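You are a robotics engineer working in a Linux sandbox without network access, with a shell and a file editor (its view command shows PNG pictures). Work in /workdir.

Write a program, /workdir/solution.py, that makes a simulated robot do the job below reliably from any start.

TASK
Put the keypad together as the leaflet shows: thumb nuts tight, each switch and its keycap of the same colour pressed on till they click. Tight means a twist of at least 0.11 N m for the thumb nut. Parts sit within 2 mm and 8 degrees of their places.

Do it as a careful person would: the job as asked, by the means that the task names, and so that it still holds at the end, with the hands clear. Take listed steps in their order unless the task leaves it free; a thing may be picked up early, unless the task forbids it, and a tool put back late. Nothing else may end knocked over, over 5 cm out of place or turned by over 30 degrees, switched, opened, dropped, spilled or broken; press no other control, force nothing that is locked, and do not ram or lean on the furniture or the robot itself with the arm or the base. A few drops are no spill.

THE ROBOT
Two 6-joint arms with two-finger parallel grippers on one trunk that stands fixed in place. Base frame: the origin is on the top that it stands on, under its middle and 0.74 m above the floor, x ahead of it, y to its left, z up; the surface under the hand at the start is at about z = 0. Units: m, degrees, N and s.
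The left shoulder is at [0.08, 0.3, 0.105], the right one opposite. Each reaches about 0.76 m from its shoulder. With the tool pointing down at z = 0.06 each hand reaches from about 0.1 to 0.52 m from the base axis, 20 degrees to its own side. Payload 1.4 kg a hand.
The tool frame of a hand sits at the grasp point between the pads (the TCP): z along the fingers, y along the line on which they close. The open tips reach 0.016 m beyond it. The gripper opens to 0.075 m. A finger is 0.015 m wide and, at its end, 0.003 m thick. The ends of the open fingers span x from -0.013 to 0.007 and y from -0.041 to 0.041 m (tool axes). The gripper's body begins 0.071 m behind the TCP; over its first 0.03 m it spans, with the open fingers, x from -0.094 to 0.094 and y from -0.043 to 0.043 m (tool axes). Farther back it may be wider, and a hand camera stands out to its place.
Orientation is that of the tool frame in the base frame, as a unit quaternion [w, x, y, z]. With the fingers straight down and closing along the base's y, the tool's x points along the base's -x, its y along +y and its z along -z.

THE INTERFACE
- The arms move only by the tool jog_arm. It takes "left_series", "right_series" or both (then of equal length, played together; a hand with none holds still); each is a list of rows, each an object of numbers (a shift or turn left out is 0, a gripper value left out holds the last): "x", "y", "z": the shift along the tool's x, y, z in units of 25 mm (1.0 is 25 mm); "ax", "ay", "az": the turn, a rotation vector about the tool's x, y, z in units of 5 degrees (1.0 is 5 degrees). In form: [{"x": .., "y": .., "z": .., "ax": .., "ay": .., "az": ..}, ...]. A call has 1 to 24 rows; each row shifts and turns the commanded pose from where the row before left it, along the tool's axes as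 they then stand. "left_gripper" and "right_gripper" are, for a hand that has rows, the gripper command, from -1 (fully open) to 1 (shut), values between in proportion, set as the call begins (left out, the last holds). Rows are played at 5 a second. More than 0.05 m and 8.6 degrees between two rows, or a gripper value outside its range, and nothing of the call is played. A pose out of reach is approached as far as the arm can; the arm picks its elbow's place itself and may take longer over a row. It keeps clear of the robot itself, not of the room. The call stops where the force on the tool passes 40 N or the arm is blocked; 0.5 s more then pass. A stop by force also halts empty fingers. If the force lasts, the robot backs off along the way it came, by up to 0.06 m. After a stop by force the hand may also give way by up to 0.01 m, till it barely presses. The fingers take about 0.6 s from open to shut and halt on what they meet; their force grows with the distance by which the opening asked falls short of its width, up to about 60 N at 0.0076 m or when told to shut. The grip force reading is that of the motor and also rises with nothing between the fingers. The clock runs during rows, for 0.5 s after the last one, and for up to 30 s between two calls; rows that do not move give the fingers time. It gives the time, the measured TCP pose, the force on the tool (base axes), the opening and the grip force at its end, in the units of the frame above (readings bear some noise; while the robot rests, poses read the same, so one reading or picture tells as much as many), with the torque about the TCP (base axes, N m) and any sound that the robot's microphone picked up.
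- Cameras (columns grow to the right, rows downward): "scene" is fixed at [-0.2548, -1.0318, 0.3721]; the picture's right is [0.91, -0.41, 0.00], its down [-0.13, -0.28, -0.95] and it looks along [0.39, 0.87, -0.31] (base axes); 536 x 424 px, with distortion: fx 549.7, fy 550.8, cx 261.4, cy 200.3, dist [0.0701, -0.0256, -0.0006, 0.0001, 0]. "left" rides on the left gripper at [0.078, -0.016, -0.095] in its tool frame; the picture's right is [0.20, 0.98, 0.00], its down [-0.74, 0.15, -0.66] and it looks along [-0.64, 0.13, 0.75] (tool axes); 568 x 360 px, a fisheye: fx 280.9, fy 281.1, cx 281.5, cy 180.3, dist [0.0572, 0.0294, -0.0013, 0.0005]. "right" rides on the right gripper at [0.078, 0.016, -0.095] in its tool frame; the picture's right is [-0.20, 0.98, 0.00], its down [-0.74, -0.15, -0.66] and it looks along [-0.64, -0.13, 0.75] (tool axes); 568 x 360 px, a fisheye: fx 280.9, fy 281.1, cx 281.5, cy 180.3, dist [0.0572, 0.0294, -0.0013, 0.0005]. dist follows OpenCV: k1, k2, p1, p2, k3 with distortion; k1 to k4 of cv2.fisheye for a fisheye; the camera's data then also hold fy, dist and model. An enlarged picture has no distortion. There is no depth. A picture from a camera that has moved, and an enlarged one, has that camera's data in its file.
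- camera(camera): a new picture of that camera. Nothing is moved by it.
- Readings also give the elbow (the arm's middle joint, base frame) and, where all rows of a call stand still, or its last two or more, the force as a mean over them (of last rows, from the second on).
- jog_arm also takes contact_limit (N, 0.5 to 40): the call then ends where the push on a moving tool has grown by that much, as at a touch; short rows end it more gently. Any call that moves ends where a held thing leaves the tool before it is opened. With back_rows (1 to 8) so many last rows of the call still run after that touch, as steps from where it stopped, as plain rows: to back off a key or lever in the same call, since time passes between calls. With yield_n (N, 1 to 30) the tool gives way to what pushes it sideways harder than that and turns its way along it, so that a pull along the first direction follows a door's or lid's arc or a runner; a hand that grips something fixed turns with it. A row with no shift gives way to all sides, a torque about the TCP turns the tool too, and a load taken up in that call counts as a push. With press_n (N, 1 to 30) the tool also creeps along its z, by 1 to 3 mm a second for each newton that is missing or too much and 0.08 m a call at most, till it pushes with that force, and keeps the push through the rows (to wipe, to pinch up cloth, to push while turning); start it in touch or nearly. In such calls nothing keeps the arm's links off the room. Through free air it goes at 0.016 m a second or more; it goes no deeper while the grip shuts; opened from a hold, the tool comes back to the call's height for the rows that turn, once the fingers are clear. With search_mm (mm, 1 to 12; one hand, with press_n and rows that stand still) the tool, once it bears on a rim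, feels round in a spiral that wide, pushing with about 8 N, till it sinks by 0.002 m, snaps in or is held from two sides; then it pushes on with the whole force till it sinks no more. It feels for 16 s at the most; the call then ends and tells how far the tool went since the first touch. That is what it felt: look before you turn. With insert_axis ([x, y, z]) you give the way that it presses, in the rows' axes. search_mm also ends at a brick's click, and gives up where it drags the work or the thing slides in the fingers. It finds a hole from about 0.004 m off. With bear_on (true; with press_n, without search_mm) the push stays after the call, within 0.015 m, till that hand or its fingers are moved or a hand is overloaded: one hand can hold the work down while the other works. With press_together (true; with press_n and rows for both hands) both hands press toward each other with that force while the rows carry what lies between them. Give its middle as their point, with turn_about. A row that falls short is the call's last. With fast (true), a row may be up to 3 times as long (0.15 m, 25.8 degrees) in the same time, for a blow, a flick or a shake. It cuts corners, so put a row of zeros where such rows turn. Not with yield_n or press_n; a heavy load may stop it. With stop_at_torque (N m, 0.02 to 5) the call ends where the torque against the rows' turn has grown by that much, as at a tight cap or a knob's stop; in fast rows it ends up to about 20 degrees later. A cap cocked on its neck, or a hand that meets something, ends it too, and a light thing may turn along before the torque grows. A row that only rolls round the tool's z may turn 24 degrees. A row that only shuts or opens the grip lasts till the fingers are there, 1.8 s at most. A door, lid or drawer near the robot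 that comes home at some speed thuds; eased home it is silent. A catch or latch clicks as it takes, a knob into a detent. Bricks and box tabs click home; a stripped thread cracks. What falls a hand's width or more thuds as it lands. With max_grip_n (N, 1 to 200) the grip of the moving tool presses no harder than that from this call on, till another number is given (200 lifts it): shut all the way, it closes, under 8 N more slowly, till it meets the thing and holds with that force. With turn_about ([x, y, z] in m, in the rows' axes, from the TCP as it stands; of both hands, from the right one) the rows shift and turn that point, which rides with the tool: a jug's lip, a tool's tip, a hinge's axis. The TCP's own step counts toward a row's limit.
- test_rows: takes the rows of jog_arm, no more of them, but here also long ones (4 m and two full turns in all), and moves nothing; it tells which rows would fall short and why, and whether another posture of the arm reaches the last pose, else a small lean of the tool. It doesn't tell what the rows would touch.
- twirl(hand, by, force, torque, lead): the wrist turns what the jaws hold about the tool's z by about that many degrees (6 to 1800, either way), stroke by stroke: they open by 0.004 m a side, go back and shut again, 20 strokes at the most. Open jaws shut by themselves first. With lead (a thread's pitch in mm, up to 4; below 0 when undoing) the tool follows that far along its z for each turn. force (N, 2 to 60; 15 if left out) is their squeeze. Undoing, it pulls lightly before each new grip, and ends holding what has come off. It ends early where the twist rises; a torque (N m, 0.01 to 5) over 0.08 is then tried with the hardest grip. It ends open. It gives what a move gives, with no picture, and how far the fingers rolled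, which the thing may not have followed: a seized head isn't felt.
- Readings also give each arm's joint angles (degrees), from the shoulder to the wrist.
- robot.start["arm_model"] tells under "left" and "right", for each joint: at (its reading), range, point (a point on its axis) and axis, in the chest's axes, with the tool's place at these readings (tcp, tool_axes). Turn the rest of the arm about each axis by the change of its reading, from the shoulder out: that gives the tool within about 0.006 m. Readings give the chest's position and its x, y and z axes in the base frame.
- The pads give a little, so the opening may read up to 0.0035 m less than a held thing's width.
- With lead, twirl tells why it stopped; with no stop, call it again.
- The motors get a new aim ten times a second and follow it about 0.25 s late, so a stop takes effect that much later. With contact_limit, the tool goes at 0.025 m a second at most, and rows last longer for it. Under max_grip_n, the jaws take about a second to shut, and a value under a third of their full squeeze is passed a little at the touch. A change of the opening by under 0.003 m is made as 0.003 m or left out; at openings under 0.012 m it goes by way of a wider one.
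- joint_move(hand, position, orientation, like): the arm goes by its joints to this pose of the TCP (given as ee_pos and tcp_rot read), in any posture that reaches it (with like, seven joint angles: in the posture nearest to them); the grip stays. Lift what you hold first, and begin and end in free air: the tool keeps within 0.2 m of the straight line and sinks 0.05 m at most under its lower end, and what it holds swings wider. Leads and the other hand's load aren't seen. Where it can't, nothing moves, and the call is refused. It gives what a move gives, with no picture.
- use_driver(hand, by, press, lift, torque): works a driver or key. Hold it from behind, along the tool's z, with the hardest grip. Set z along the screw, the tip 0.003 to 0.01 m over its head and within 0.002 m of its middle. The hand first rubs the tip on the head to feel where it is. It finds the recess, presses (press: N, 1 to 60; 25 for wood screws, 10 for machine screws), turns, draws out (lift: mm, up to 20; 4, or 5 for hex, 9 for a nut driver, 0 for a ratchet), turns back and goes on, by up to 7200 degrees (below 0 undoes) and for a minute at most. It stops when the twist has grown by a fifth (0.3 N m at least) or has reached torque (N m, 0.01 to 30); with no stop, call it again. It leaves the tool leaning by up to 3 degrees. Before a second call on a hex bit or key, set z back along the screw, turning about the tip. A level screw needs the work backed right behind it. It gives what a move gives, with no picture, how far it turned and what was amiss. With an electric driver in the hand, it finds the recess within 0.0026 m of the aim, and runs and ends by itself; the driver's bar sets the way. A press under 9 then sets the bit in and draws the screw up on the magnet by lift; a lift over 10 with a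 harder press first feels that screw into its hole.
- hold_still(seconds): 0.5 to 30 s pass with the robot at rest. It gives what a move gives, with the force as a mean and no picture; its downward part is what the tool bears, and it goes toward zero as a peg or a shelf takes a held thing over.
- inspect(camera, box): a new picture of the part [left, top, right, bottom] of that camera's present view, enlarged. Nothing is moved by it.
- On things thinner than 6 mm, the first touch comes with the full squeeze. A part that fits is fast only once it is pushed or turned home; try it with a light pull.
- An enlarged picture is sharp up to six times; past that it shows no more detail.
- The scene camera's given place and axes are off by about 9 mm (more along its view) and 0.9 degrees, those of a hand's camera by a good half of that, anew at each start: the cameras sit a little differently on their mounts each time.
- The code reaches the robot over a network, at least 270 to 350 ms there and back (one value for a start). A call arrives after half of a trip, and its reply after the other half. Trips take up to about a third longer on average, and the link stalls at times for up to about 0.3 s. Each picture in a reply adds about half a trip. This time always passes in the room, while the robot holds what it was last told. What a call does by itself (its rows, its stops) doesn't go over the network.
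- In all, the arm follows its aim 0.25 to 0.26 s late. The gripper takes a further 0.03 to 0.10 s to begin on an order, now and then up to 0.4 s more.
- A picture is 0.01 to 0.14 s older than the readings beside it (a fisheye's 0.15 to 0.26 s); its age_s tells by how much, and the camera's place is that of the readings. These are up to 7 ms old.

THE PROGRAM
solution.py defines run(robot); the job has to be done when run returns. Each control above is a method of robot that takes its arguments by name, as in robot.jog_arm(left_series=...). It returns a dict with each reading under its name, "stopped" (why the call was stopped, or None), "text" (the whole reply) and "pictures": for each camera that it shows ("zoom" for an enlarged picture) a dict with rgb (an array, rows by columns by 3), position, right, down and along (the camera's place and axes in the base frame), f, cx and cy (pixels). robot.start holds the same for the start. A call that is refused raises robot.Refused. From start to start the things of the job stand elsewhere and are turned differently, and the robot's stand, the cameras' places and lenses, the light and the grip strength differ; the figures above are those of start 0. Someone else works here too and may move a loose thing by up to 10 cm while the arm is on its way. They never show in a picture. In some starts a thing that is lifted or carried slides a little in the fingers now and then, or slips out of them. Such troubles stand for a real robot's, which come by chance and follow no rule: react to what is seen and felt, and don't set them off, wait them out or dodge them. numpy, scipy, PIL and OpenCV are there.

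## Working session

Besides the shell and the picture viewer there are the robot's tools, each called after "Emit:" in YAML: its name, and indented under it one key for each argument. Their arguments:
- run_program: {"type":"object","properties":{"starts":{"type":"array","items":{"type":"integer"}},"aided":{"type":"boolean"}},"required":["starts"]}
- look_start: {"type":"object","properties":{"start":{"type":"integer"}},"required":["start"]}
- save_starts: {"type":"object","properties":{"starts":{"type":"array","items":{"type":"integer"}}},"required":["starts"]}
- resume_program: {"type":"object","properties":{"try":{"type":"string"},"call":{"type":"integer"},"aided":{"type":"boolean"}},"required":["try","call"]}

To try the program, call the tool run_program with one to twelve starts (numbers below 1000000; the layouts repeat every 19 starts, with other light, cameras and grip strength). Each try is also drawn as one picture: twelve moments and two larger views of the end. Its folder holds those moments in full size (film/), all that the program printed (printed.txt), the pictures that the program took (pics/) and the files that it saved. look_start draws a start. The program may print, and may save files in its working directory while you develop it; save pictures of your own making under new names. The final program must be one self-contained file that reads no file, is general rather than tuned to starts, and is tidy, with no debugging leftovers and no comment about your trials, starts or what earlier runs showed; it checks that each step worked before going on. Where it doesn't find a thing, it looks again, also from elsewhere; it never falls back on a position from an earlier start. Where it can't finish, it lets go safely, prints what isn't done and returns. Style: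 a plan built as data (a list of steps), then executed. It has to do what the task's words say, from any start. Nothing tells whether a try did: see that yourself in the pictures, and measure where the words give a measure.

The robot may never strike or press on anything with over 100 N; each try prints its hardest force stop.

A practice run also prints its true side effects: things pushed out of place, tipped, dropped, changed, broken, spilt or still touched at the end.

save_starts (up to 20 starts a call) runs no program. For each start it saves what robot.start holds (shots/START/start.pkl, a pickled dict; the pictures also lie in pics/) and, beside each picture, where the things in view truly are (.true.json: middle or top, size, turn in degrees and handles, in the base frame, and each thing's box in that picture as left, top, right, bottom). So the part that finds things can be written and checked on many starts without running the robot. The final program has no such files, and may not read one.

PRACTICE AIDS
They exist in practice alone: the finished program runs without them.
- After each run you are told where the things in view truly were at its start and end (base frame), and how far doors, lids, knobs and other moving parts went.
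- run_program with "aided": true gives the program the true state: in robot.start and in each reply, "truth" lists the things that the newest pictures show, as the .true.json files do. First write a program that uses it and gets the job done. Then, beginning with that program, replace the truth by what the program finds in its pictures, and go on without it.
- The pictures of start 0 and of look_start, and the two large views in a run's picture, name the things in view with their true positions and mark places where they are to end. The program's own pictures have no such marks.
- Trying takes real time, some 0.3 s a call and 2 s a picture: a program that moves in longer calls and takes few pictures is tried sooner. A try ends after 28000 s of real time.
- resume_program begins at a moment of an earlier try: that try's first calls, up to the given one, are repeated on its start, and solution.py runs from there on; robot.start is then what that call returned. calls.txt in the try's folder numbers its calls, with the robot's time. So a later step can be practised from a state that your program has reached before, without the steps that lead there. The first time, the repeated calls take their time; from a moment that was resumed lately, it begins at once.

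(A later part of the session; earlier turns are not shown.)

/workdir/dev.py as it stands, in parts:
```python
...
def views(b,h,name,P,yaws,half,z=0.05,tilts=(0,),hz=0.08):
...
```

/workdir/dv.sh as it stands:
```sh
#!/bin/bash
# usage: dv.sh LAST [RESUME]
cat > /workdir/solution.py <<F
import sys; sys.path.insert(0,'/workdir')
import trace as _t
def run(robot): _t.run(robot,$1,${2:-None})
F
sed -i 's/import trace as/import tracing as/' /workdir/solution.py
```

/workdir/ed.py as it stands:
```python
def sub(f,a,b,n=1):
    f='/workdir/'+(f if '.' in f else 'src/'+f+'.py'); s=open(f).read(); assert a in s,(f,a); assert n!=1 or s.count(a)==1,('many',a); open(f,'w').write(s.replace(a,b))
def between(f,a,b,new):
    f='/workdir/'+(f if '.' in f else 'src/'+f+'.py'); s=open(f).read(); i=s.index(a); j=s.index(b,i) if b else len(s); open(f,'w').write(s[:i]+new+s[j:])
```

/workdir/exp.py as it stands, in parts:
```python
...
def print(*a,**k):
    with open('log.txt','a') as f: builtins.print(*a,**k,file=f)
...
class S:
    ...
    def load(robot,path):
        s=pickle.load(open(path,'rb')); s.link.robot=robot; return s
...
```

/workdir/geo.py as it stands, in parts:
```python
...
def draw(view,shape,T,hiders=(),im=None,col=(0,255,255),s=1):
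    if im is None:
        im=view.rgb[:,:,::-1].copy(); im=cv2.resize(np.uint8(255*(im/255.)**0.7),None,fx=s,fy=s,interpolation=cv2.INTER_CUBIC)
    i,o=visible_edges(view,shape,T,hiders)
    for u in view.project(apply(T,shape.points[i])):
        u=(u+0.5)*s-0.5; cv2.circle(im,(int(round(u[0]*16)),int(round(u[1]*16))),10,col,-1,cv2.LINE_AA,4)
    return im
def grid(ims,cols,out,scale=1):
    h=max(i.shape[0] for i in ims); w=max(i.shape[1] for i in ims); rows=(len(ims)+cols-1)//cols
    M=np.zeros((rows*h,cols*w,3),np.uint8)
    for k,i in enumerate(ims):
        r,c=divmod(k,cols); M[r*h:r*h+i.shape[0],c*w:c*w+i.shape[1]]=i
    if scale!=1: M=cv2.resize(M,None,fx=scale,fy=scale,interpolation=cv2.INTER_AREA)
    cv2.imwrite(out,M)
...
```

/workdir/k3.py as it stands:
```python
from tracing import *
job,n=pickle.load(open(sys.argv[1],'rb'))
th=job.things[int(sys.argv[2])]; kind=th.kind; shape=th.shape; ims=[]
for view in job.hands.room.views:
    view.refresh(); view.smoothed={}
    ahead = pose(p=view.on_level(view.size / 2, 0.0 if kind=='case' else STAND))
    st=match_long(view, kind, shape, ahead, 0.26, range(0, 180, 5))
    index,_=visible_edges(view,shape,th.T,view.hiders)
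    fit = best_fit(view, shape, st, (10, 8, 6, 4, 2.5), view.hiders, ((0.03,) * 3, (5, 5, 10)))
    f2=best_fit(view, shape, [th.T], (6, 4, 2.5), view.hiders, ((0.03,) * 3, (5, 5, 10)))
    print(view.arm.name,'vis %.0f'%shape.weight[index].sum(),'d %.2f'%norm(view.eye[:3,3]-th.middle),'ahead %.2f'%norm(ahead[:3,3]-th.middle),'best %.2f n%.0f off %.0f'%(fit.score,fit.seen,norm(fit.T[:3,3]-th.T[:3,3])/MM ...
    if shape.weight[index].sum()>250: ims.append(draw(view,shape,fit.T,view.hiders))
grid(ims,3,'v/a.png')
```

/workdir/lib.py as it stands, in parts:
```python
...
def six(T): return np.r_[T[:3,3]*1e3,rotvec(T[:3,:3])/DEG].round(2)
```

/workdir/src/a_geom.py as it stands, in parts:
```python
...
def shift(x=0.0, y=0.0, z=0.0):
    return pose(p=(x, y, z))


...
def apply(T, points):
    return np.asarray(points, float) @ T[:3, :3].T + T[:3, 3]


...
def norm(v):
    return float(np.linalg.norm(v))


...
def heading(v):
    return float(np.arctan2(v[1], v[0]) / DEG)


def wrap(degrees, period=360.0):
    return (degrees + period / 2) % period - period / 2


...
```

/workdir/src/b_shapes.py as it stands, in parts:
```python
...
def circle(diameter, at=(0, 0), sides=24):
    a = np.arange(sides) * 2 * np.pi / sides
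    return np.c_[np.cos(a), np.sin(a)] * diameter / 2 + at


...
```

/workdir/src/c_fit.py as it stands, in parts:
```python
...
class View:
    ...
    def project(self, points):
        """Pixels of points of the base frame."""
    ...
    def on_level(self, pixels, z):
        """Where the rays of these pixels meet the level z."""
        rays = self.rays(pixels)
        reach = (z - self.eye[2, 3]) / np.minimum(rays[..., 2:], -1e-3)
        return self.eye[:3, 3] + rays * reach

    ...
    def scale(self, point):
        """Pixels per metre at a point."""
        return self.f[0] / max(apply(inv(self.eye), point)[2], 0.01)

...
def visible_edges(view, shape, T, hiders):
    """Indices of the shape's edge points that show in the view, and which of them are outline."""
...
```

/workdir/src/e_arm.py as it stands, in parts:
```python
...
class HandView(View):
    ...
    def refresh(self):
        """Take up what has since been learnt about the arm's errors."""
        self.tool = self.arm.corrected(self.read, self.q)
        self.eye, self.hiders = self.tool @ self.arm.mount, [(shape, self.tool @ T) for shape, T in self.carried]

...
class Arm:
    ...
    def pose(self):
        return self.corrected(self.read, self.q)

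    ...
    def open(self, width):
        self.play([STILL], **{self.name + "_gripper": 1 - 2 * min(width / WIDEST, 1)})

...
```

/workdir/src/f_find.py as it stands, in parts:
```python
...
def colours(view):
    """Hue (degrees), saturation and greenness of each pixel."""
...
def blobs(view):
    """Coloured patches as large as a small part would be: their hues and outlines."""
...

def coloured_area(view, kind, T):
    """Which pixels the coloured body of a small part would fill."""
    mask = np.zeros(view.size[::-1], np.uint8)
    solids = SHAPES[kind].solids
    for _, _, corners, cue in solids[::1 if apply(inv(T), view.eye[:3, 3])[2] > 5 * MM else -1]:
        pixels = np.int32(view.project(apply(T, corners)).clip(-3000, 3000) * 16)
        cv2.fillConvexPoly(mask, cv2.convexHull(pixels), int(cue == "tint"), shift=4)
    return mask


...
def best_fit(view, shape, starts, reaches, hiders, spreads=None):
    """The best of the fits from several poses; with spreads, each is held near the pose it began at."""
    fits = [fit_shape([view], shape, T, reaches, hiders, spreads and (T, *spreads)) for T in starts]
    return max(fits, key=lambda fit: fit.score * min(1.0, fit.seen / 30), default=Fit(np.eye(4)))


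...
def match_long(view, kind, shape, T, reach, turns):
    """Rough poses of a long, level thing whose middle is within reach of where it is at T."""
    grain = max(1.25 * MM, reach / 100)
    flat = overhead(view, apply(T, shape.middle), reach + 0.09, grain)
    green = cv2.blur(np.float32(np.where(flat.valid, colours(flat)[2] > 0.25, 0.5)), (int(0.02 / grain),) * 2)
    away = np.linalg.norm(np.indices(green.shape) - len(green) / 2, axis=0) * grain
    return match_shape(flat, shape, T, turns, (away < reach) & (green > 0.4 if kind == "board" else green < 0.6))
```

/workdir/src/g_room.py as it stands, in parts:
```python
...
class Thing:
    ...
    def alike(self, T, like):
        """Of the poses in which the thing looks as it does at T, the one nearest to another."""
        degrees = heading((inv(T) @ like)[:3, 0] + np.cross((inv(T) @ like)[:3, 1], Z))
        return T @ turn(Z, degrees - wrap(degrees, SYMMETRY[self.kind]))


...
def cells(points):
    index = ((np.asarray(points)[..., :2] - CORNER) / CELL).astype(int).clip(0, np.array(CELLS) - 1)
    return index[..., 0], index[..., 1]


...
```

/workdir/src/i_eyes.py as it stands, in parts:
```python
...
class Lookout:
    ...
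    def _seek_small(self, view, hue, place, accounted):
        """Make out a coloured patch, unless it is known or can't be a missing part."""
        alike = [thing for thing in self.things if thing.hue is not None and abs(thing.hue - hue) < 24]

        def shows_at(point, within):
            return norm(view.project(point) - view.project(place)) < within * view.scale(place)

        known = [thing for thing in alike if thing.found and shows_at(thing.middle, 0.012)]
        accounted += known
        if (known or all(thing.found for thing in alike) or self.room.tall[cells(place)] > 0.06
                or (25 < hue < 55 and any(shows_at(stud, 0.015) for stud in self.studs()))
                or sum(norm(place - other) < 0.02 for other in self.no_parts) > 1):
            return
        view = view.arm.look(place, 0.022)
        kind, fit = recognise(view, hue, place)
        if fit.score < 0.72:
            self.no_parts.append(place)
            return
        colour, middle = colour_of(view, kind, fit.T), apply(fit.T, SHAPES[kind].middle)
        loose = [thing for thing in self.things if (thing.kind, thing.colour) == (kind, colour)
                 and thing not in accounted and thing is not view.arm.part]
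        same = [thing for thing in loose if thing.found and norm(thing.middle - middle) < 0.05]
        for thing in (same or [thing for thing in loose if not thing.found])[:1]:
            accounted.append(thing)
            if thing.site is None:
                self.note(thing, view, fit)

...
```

```bash
cd /workdir && grep -n "PRINT" runs/043_start{1,12,13,15,16,17,18}/log.txt | cut -c1-120; grep -n -B22 "PRINT" runs/043_start17/log.txt | grep -v "note(\|check_grip\|rec hue" | cut -c1-140 | head -90
```

```text
runs/043_start1/log.txt:893:PRINT click the green switch: the green switch isn't where it was
runs/043_start13/log.txt:1417:PRINT click the purple keycap: the purple keycap isn't where it was
runs/043_start15/log.txt:703:PRINT tighten the brass nut: the brass nut doesn't go onto its seat
runs/043_start17/log.txt:360:PRINT tighten the brass nut: there is no way to take it
runs/043_start17/log.txt:394:PRINT tighten the brass nut: there is no way to take it
runs/043_start17/log.txt:768:PRINT click the green switch: a pose is out of the left arm's reach
runs/043_start17/log.txt:784:PRINT click the green switch: the green switch isn't where it was
338-  286 settle(L <354 300 43 h-100 t2>) -> None [-0.2 -0.4 -0.5  0.2  0.1 -0. ] 
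339-  287 shut(L 200) -> None F[-0.3, -0.6, 1.1] w16.4 
340-  [288 jog_arm] stopped in row 12 (left hand): the torque grew by the amount asked; the commanded pose is now the measured one ['stopped
341-  twist -0.02 F[0.0, 1.3, 0.1] w15.6
342-  twist 0.11 F[0.1, -0.4, 0.4] w15.6
343-  twist 0.13 F[0.6, -1.0, -0.3] w15.6
344-  twist 0.19 F[-1.3, 0.3, -0.5] w15.6
345-  twist 0.16 F[0.0, -1.5, 0.2] w15.6
346-  twist 0.20 F[1.2, -0.9, 0.9] w15.6
347-  twist 0.20 F[0.2, 0.9, -0.5] w15.6
348-  twist 0.20 F[0.4, -1.0, 0.9] w15.6
349-  twist 0.30 F[-3.0, 0.5, -0.6] w15.6
350-  297 open(L 0.03) -> None F[1.1, 0.3, 0.0] w29.6 tw 0.04 
351-298 open(L 0.0416) -> None F[1.5, 0.7, 0.8] w41.6 tw 0.03 
352-299 settle(L <354 299 72 h146 t2> 0.006 3) -> None [ 0.4 -1.   0.7  0.2  0.4  0.5] 
353-    300 refit case 0.99 n1156 d [-0.  -2.3  0.6  1.2 -0.2 -1.7]
355-  300 sight(L brass nut) -> . 0.99 
356-  300 refit brass nut 0.91 n248 d [-0.6  1.   0.3  0.8  0.7  0. ]
357-300 locate_on_case(L brass nut) -> [<-86 -0 21 h143 t0> .] [-0.1 -0.  -1.4  0.2 -0.   0.3] 
358-=== STEP 4 tighten the brass nut call 300 t 450 real 421
359-  !! choose there is no way to take it
360:PRINT tighten the brass nut: there is no way to take it
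--
372-      = (1, array([ 1.9,  1.3, -1.8]))
373-    325 travel(R <293 -66 110 h135 t0>) -> None  
374-    325 scan(R)
376-      = (1, array([-4.5, -2.2, -1. ]))
377-    332 travel(L <294 435 150 h-60 t0>) -> None  
378-    332 scan(L)
379-      = (1, array([ 1.9,  1.3, -1.8]))
380-    338 travel(R <346 -465 110 h150 t0>) -> None  
381-    338 scan(R)
382-      = (1, array([-4.5, -2.2, -1. ]))
383-    342 travel(R <146 -619 110 h15 t0>) -> None  
384-    342 scan(R)
387-      = (1, array([-4.5, -2.2, -1. ]))
388-    350 travel(L <330 300 150 h90 t0>) -> None  
389-    350 scan(L)
392-      = (0, array([ 1.9,  1.3, -1.8]))
393-  !! choose there is no way to take it
394:PRINT tighten the brass nut: there is no way to take it
--
746-641 settle(L <349 223 70 h-95 t2> 0.006 3) -> None [ 0.4  0.2 -0.7 -0.2 -0.5  0.1] 
747-    642 refit case 0.96 n803 d [-0.4  0.5  0.3  0.4 -0.1  0.2]
749-  642 sight(L yellow switch) -> . 0.96 
750-  642 refit yellow switch 1.02 n427 d [ 0.  -0.2 -0.1  0.3 -1.  -0.4]
751-642 locate_on_case(L yellow switch) -> [<-10 0 18 h90 t0> .] [0. 0. 0. 0. 0. 0.] 
752-=== STEP 8 click the green switch call 642 t 976 real 898
753-642 choose(click the green switch) -> [green switch L g(90,-24,0)]  
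754-642 approach(L green switch g(90,-24,0))
755-  645 travel(L <558 507 68 h-128 t24>) -> None  
756-  646 open(L 0.028) -> None F[9.1, 3.6, 1.0] w28.5 tw -0.01 
757-  647 refit green switch 0.97 n410 d [ 2.2  6.6 -2.6  0.1  0.2  0.2]
759-647 pick(L green switch g(90,-24,0))
760-  649 settle(L <570 519 42 h-128 t24> 0.0015 2) -> None [ 2.   0.4  1.8 -0.4  0.3  0.4] 
761-  650 refit green switch 0.92 n418 d [-0.6  1.6 -1.   0.1 -0.5 -0.6]
763-  652 settle(L <573 525 29 h-128 t24> 0.0015 2) -> None [1.  0.1 2.1 0.2 0.1 0.2] 
764-  653 refit green switch 0.87 n397 d [ 1.3 -0.1  0.4  0.3 -0.1 -0. ]
766-    !! settle a pose is out of the left arm's reach
767-  !! pick a pose is out of the left arm's reach
768:PRINT click the green switch: a pose is out of the left arm's reach
769-655 open(L 0.0405) -> None F[-3.4, -1.3, -0.7] w40.5 tw 0.02 
770-657 choose(click the green switch) -> [green switch L g(90,-36,0)]  
771-657 approach(L green switch g(90,-36,0))
772-  660 travel(L <558 503 59 h-128 t36>) -> None  
773-  661 open(L 0.028) -> None F[3.1, 1.8, -0.3] w27.5 tw -0.01 
774-  662 refit green switch 1.02 n393 d [ 0.3 -2.6 -0.6 -0.4  0.8  0.7]
776-662 pick(L green switch g(90,-36,0))
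777-  664 settle(L <566 512 39 h-128 t36> 0.0015 2) -> None [-1.7  0.9 -0.3 -0.  -0.2 -0.3] 
778-  665 refit green switch 0.97 n415 d [-2.2  0.9 -0.4 -0.1 -0.2 -0.2]
780-  667 settle(L <569 521 28 h-128 t36> 0.0015 2) -> None [-1.7 -0.6 -0.2  0.2  0.1 -0.2] 
781-  668 refit green switch 0.82 n179 d [ -0.3  -5.9  -0.1 -22.    0.7   3.8]
783-  !! pick the green switch isn't where it was
784:PRINT click the green switch: the green switch isn't where it was
```

```bash
cd /workdir && sed -n 1,165p runs/043_start8/log.txt | grep "rec hue\|note(\|= (" | awk '{$1=$1};1' | cut -c1-100 | grep -v "= (1," | tail -42
```

```text
44 rec hue 22 [261. -33. 9.] keycap 1.05 <258 -21 -3 h92 t1> tilt 1
44 note(orange keycap . 1.05) -> None <259 -30 3 h92 t1>
45 rec hue 112 [182. -87. 9.] switch 1.07 <176 -72 -5 h63 t1> tilt 1
45 note(green switch . 1.07) -> None <180 -82 3 h63 t1>
46 rec hue 227 [ 496. -348. 9.] keycap 1.02 <496 -348 4 h-14 t21> tilt 21
46 note(blue keycap . 1.02) -> None <494 -348 7 h-14 t21>
47 rec hue 290 [ 239. -173. 9.] keycap 1.05 <235 -164 -3 h52 t1> tilt 1
47 note(purple keycap . 1.05) -> None <237 -169 3 h52 t1>
= (6, array([-0.6, 0.4, -2.1]))
55 rec hue 37 [306. 261. 9.] nut 0.91 <307 255 6 h6 t89> tilt 91
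55 note(brass nut . 0.91) -> None <306 255 12 h6 t89>
56 rec hue 230 [308. 126. 9.] switch 1.09 <309 125 4 h-105 t3> tilt 3
56 note(blue switch . 1.09) -> None <309 125 3 h-105 t3>
= (4, array([ 1.6, -1.6, -1.1]))
= (4, array([-0.6, 0.4, -2.1]))
= (4, array([-0.6, 0.4, -2.1]))
= (4, array([ 1.6, -1.6, -1.1]))
= (4, array([-0.6, 0.4, -2.1]))
82 note(plate . 0.91 True) -> None <452 -323 14 h89 t1>
= (4, array([-0.6, 0.4, -2.2]))
= (4, array([-0.6, 0.4, -2.2]))
93 note(board . 0.94) -> None <455 172 14 h-84 t0>
= (3, array([ 4.1, -1.7, 0.3]))
= (3, array([ 4.1, -1.7, 0.3]))
= (3, array([-0.6, 0.4, -2.6]))
110 note(board . 1.01 True) -> None <461 166 14 h-85 t0>
= (3, array([ 4.5, -1.5, -1.3]))
= (3, array([-0.5, 0.3, -2.9]))
= (3, array([ 4.5, -1.5, -1.3]))
= (3, array([ 4.5, -1.5, -1.3]))
= (3, array([-0.5, 0.3, -2.9]))
= (3, array([ 4.5, -1.5, -1.3]))
145 note(plate . 1.06 True) -> None <450 -321 14 h90 t0>
= (3, array([-0.4, 0.4, -3. ]))
152 note(case . 0.66) -> None <399 -27 -0 h-17 t1>
153 rec hue 290 [ 219. -162. 9.] keycap 0.75 <233 -189 -6 h-35 t73> tilt 107
153 note(purple keycap . 0.75) -> None <223 -165 13 h-35 t73>
= (2, array([ 4.6, -1.4, -1.2]))
158 note(case . 1.07 True) -> None <399 -22 1 h-17 t1>
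= (2, array([ 4.5, -1.6, -1.4]))
165 rec hue 113 [ 395. -379. 9.] keycap 0.91 <397 -379 5 h-176 t0> tilt 0
165 note(green keycap . 0.91) -> None <397 -379 5 h-176 t0>
```

```bash
cd /workdir && sed -n 358,425p runs/043_start17/log.txt | grep -v "scan(\|= (" | cut -c1-130; grep -n "^\[('case" runs/043_start17/log.txt | cut -c1-260; sed -n 1,165p runs/043_start8/log.txt | tail -62 | grep -v "travel\|scan(\|= (" | cut -c1-110;  python k3.py runs/043_start8/step1.pkl 0 | grep -v "vis 0 " | cut -c1-100 | head -24
```

```text
=== STEP 4 tighten the brass nut call 300 t 450 real 421
  !! choose there is no way to take it
PRINT tighten the brass nut: there is no way to take it
  302 search([brass nut])
    303 open(L 0.013) -> None F[-4.6, 2.0, -1.0] w12.6 tw -0.04 
    306 travel(L <379 215 110 h75 t0>) -> None  
      308 rec hue 30 [644.  -4.   9.] keycap 0.97 <649 -10 -1 h-121 t36> tilt 36
    313 travel(R <390 -300 110 h180 t0>) -> None  
    319 travel(L <251 491 150 h-135 t0>) -> None  
    325 travel(R <293 -66 110 h135 t0>) -> None  
      327 rec hue 46 [ 344. -497.    9.] keycap 0.45 <325 -412 46 h-79 t88> tilt 88
    332 travel(L <294 435 150 h-60 t0>) -> None  
    338 travel(R <346 -465 110 h150 t0>) -> None  
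    342 travel(R <146 -619 110 h15 t0>) -> None  
      344 rec hue 32 [-176. -874.    9.] switch 0.41 <-250 -962 -10 h-52 t30> tilt 150
      345 rec hue 29 [ -57. -953.    9.] switch 0.22 <-48 -926 24 h-126 t90> tilt 90
    350 travel(L <330 300 150 h90 t0>) -> None  
      352 rec hue 29 [647.  -9.   9.] nut 0.92 <681 -42 -6 h55 t33> tilt 147
      352 note(brass nut . 0.92) -> None <646 -2 18 h55 t33> 
  !! choose there is no way to take it
PRINT tighten the brass nut: there is no way to take it
  354 search([brass nut])
    357 travel(L <379 215 110 h75 t0>) -> None  
      359 rec hue 30 [645.  -3.   9.] keycap 0.96 <663 -28 -11 h-52 t34> tilt 34
    364 travel(R <390 -300 110 h180 t0>) -> None  
    370 travel(L <251 491 150 h-135 t0>) -> None  
    376 travel(R <293 -66 110 h135 t0>) -> None  
      378 rec hue 46 [ 344. -499.    9.] keycap 0.47 <325 -412 46 h-78 t87> tilt 87
    383 travel(L <294 435 150 h-60 t0>) -> None  
    389 travel(R <346 -465 110 h150 t0>) -> None  
    393 travel(R <146 -619 110 h15 t0>) -> None  
      395 rec hue 33 [-226. -902.    9.] switch 0.34 <-235 -955 -2 h-49 t28> tilt 152
      396 rec hue 33 [-171. -878.    9.] switch 0.37 <-259 -972 -14 h-133 t30> tilt 150
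      397 rec hue 33 [ -80. -854.    9.] switch 0.19 <-119 -909 -25 h-37 t43> tilt 137
      398 rec hue 29 [ -59. -959.    9.] switch 0.21 <-88 -997 -10 h-159 t78> tilt 78
    403 travel(L <330 300 150 h90 t0>) -> None  
      405 rec hue 26 [648. -10.   9.] keycap 0.85 <683 -45 -7 h-46 t36> tilt 144
83:[('case', '<347 212 -0 h-93 t0>'), ('board', '<388 471 15 h-79 t1>'), ('plate', '<481 -43 14 h-98 t0>'), ('brass nut', '<424 261 3 h-93 t0>'), ('brass nut', '<644 0 18 h48 t33>'), ('red switch', '<474 351 3 h-92 t0>'), ('orange switch', '<410 307 3 h-86 t1>
    145 refit plate 1.06 n615 d [-0.4  0.1  0.  -1.  -0.2  0.2]
    145 note(plate . 1.06 True) -> None <450 -321 14 h90 t0> 
    152 note(case . 0.66) -> None <399 -27 -0 h-17 t1> 
    153 rec hue 290 [ 219. -162.    9.] keycap 0.75 <233 -189 -6 h-35 t73> tilt 107
    153 note(purple keycap . 0.75) -> None <223 -165 13 h-35 t73> 
    158 refit case 1.07 n622 d [-1.6  3.1  2.1  0.5 -1.3  0.2]
    158 note(case . 1.07 True) -> None <399 -22 1 h-17 t1> 
    165 rec hue 113 [ 395. -379.    9.] keycap 0.91 <397 -379 5 h-176 t0> tilt 0
    165 note(green keycap . 0.91) -> None <397 -379 5 h-176 t0> 
233 case_move([lay the board lay the plate tighten the brass nut tighten the brass nut]) -> None  
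[('case', '<399 -22 1 h-17 t1>'), ('board', '<462 168 14 h-85 t1>'), ('plate', '<450 -323 14 h90 t0>'), ('bras
right vis 431 d 0.33 ahead 0.30 best 0.43 n645 off 65 true 0.61 [325, 303, 35, 314]
right vis 670 d 0.37 ahead 0.30 best 0.41 n898 off 55 true 0.87 [36, 42, 44, 51]
left vis 78 d 0.48 ahead 0.21 best 0.42 n866 off 201 true 0.84 [213, 204, 212, 210]
right vis 52 d 0.43 ahead 0.16 best 0.44 n818 off 287 true 0.90 [286, 292, 265, 304]
left vis 367 d 0.41 ahead 0.35 best 0.35 n925 off 146 true 0.85 [182, 148, 597, 197]
right vis 922 d 0.39 ahead 0.25 best 0.56 n916 off 16 true 0.56 [35, 57, 46, 59]
left vis 216 d 0.38 ahead 0.12 best 0.43 n893 off 213 true 0.74 [206, 207, 205, 203]
right vis 260 d 0.33 ahead 0.11 best 0.31 n922 off 160 true 0.87 [153, 235, 132, 139]
left vis 89 d 0.46 ahead 0.24 best 0.36 n652 off 274 true 0.71 [265, 232, 215, 276]
left vis 790 d 0.36 ahead 0.22 best 0.69 n794 off 7 true 0.74 [17, 35, 35, 77]
left vis 508 d 0.31 ahead 0.30 best 0.35 n878 off 506 true 0.88 [514, 528, 506, 402]
left vis 80 d 0.38 ahead 0.15 best 0.37 n870 off 216 true 0.71 [212, 204, 212, 215]
right vis 874 d 0.28 ahead 0.19 best 0.35 n895 off 33 true 0.46 [36, 318, 34, 336]
right vis 758 d 0.35 ahead 0.26 best 0.71 n768 off 9 true 0.69 [514, 14, 524, 41]
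left vis 892 d 0.42 ahead 0.22 best 0.69 n847 off 8 true 0.84 [86, 21, 45, 15]
left vis 192 d 0.53 ahead 0.33 best 0.29 n920 off 206 true 0.78 [193, 187, 215, 174]
```

```bash
cd /workdir && sed -n 425,445p runs/043_start17/log.txt | grep -v "scan(\|= (" | cut -c1-130; cat > k5.py <<'E'
from tracing import *
job,n=pickle.load(open('runs/043_start8/step1.pkl','rb'))
th=job.things[0]; kind='case'; shape=th.shape; ims=[]
for view in job.hands.room.views:
    view.refresh(); view.smoothed={}
    index,_=visible_edges(view,shape,th.T,view.hiders)
    if shape.weight[index].sum()<660: continue
    ahead = pose(p=view.on_level(view.size / 2, 0.0))
    st=match_long(view, kind, shape, ahead, 0.26, range(0, 180, 5))
    print([six(inv(th.T)@th.alike(S,th.T))[[0,1,2,5]].round() for S in st])
    ims.append(draw(view,shape,st[0],view.hiders))
ims=ims[:5]+[cv2.resize(cv2.imread('runs/043_start17/dbg/0352_rec.jpg'),(568,360))]
grid(ims,3,'v/a.png')
E
python k5.py
```

```text
      405 rec hue 26 [648. -10.   9.] keycap 0.85 <683 -45 -7 h-46 t36> tilt 144
      406 rec hue 40 [463. 303.   9.] nut 1.02 <465 302 -1 h-118 t0> tilt 0
      406 note(brass nut . 1.02) -> None <463 303 3 h-118 t0> 
406 choose(tighten the brass nut) -> [brass nut L g(60,0,0)]  cpu 6.7
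406 approach(L brass nut g(60,0,0))
  409 travel(L <463 302 68 h122 t0>) -> None  
  410 open(L 0.03) -> None F[-2.2, -1.2, -0.3] w29.6 tw -0.01 
  411 refit brass nut 0.80 n246 d [-1.3  0.3 -3.8 -0.4 -0.4 -0. ]
  411 note(brass nut . 0.80 True) -> None <464 304 -1 h-118 t1> 
411 pick(L brass nut g(60,0,0))
  412 settle(L <464 303 39 h122 t0> 0.0015 2) -> None [-0.1 -0.3 -0.4  0.1  0.  -0.1] 
  413 refit brass nut 0.78 n246 d [-0.4  0.2 -0.2 -0.2  0.1  0. ]
  413 note(brass nut . 0.78 False) -> None <464 304 -1 h-118 t1> 
  414 settle(L <465 303 26 h122 t0> 0.0015 2) -> None [ 0.2  0.6 -0.5 -0.1 -0.1 -0.1] 
  415 refit brass nut 0.85 n248 d [-0.1 -0.1  0.2 -0.2  0.7 -0. ]
  415 note(brass nut . 0.85 False) -> None <464 304 -1 h-118 t1> 
  418 settle(L <465 303 19 h122 t0>) -> None [ 0.2  0.4  0.5  0.1  0.  -0.1] 
  419 shut(L 45) -> None F[-0.6, 0.2, 0.4] w16.8 
  420 settle(L <465 303 47 h122 t0> 0.0056 3) -> None [ 0.3 -0.2  4.6  0.4  0.3  0. ] 
    421 refit brass nut 0.95 n177 d [ 0.1  0.7 -0.5 -0.4 -0.  -0. ]
[array([  13.,  -10.,  -32., -178.]), array([  26.,   -9.,  -32., -178.]), array([  31.,  -26.,  -15., -178.]), array([ 39.,   7., -32.,  17.])]
[array([ 29., -12., -15., 177.]), array([  45.,   13.,  -32., -178.]), array([  30.,   11.,  -32., -178.]), array([ -32.,  -42.,   26., -178.])]
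[array([  10.,   -1.,  -14., -178.]), array([ 21.,  -7., -28., 177.]), array([ -27.,    2.,   22., -178.]), array([  69.,   17.,  -28., -178.])]
[array([  11.,  -22.,  -26., -178.]), array([ 115., -296.,  -23.,  107.]), array([  -1.,  -22.,  -26., -178.]), array([ 158., -295.,  -23.,  112.])]
[array([-439.,  268.,  -14.,  112.]), array([   5.,   -1.,  -13., -178.]), array([-435.,  292.,  -27.,  102.]), array([ -36.,  -16.,   10., -178.])]
[array([  78.,   15.,  -34., -178.]), array([  13.,   -0.,  -16., -178.]), array([ -33.,   14.,   26., -173.]), array([   1.,    8.,   12., -178.])]
```

View /workdir/v/a.png

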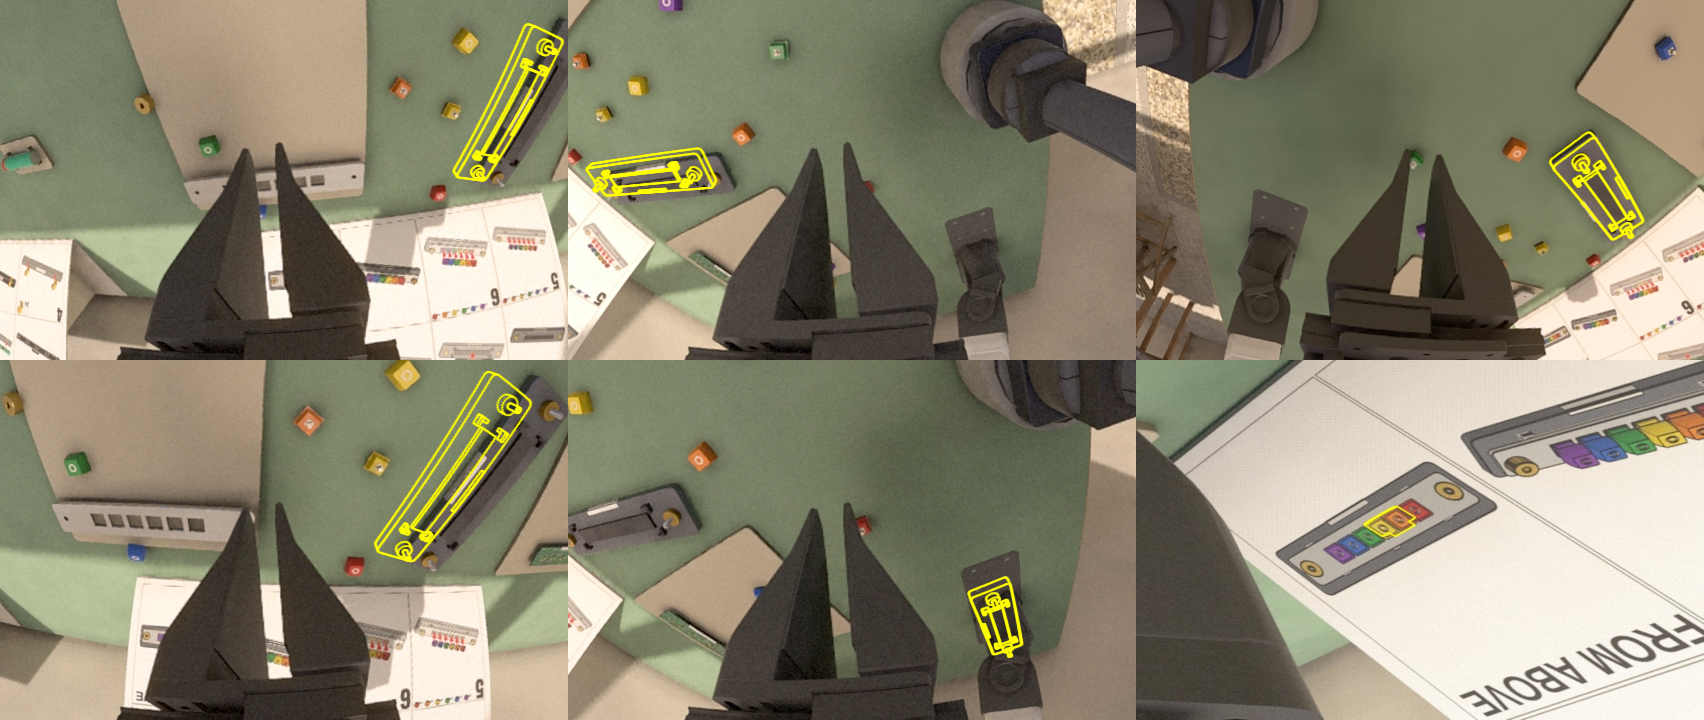

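```bash
cd /workdir && cat > k6.py <<'E'
from tracing import *
import glob,time
from multiprocessing import Pool
def work(f):
    job,n=pickle.load(open(f,'rb')); out=[]
    for k in range(3):
      th=job.hands.room.first_seen.get(job.things[k].kind); kind=th.kind; shape=th.shape; T=th.T
      for view in job.hands.room.views[2:12]:
        good=view.arm.errors.copy(); view.refresh(); view.smoothed={}
        index,_=visible_edges(view,shape,T,view.hiders)
        full=shape.weight[index].sum()
        if full<480 or norm(view.eye[:3,3]-T[:3,3])>0.42: continue
        cam=inv(view.eye)@T
        view.arm.errors=ERROR_MEAN.copy(); view.refresh(); Tt=view.eye@cam
        ahead = pose(p=view.on_level(view.size / 2, 0.0 if k==0 else STAND))
        res=[]
        def ok(fit): return fit.score>0.48 and np.abs(view.project(apply(Tt,shape.middle))-view.project(apply(fit.T,shape.middle))).max()<0.02*view.scale(Tt[:3,3]) and abs(wrap(heading(fit.T[:3,0])-heading(Tt[:3,0]),180))<8
        sp=((0.03,) * 3, (5, 5, 10))
        st=match_long(view, kind, shape, ahead, 0.26, range(0, 180, 5))
        res.append(ok(best_fit(view, shape, st, (6, 4, 2.5), view.hiders, sp)))
        f1=best_fit(view, shape, st, (10, 8, 6, 4, 2.5), view.hiders, sp); res.append(ok(f1))
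        res.append(ok(best_fit(view, shape, st, (16, 13,10, 8, 6, 4, 2.5), view.hiders, sp)))
        st3=[S@shift(x*MM,y*MM) for S in st for x,y in ((0,0),(0,14),(0,-14),(20,0),(-20,0))]
        res.append(ok(best_fit(view, shape, st3, (10, 8, 6, 4, 2.5), view.hiders, sp)))
        st4=[f1.T@shift(x*MM,y*MM) for x in (0,-20,20) for y in (0,-14,14)]
        res.append(ok(best_fit(view, shape, st4, (10, 8, 6, 4, 2.5), view.hiders, sp)))
        res.append(ok(best_fit(view, shape, [Tt], (10, 8, 6, 4, 2.5), view.hiders, sp)))
        view.arm.errors=good; out.append([k]+res)
    return out
fs=glob.glob('runs/043_start*/step1.pkl')+glob.glob('runs/038_start*/step1.pkl')
r=np.array(sum(Pool(os.cpu_count()).map(work,fs),[]))
for k in range(3): print(k,(r[:,0]==k).sum(),r[r[:,0]==k,1:].sum(0))
E
nproc; time python k6.py
```

```text
2
0 39 [31 32 32 33 34 39]
1 34 [32 31 29 25 31 34]
2 30 [26 27 27 28 28 30]
real	1m19.893s
user	2m25.899s
sys	0m0.593s
```

```bash
cd /workdir && python - <<'E'
from ed import *
sub('src/f_find.py',"""def coloured_area(view, kind, T):""",'''def on_table(view, point):
    """Whether the table or a tray shows round a point, as it doesn't round a drawing on a leaflet."""
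    pixels = view.project(point + np.c_[circle(50, sides=24), np.zeros(24)] * MM)
    columns, rows = np.int32(pixels).clip(0, view.size - 1).T
    hue, saturation, greenness = (layer[rows, columns] for layer in colours(view))
    return np.mean((abs(greenness - 0.52) < 0.28) | ((abs(hue - 30) < 15) & (abs(saturation - 0.32) < 0.12))) > 0.2


def coloured_area(view, kind, T):''')
sub('src/i_eyes.py',"""        if (known or all(thing.found for thing in alike) or self.room.tall[cells(place)] > 0.06
""","""        if (known or all(thing.found for thing in alike) or self.room.tall[cells(place)] > 0.06 * on_table(view, place)
""")
E
cat > k7.py <<'E'
from tracing import *
import glob
for f in glob.glob('runs/043_start*/step1.pkl')+glob.glob('runs/038_start*/step1.pkl'):
    job,n=pickle.load(open(f,'rb')); room=job.hands.room; rej=[];acc=[]
    for view in room.views[2:]:
        view.refresh()
        for hue,outline in blobs(view):
            place=view.on_level(outline.mean(0),0.009); tall=room.tall[cells(place)]
            real=any(t.found and t.kind in SMALL and norm(view.project(t.middle)-view.project(place))<0.015*view.scale(place) for t in job.things)
            if 0<tall<=0.06:
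                ok=on_table(view,place)
                if real and not ok: rej.append((place[:2]*1e3).round())
                if not real and ok and place[0]>0.5: acc.append((place[:2]*1e3).round())
    print(f[5:16],'real rejected',rej,'false accepted',acc)
E
python k7.py | sed 's/array//g' | cut -c1-200; ./dv.sh 17
```

```text
043_start12 real rejected [] false accepted []
043_start9/ real rejected [] false accepted []
043_start18 real rejected [] false accepted []
043_start16 real rejected [] false accepted []
043_start15 real rejected [] false accepted []
043_start17 real rejected [] false accepted []
043_start14 real rejected [] false accepted []
043_start11 real rejected [] false accepted []
043_start1/ real rejected [] false accepted []
043_start13 real rejected [] false accepted []
043_start8/ real rejected [] false accepted []
038_start6/ real rejected [] false accepted []
038_start7/ real rejected [] false accepted []
038_start4/ real rejected [] false accepted []
038_start3/ real rejected [] false accepted []
038_start9/ real rejected [] false accepted []
038_start8/ real rejected [] false accepted []
038_start2/ real rejected [] false accepted []
038_start1/ real rejected [] false accepted []
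038_start5/ real rejected [] false accepted []
038_start0/ real rejected [] false accepted []
```

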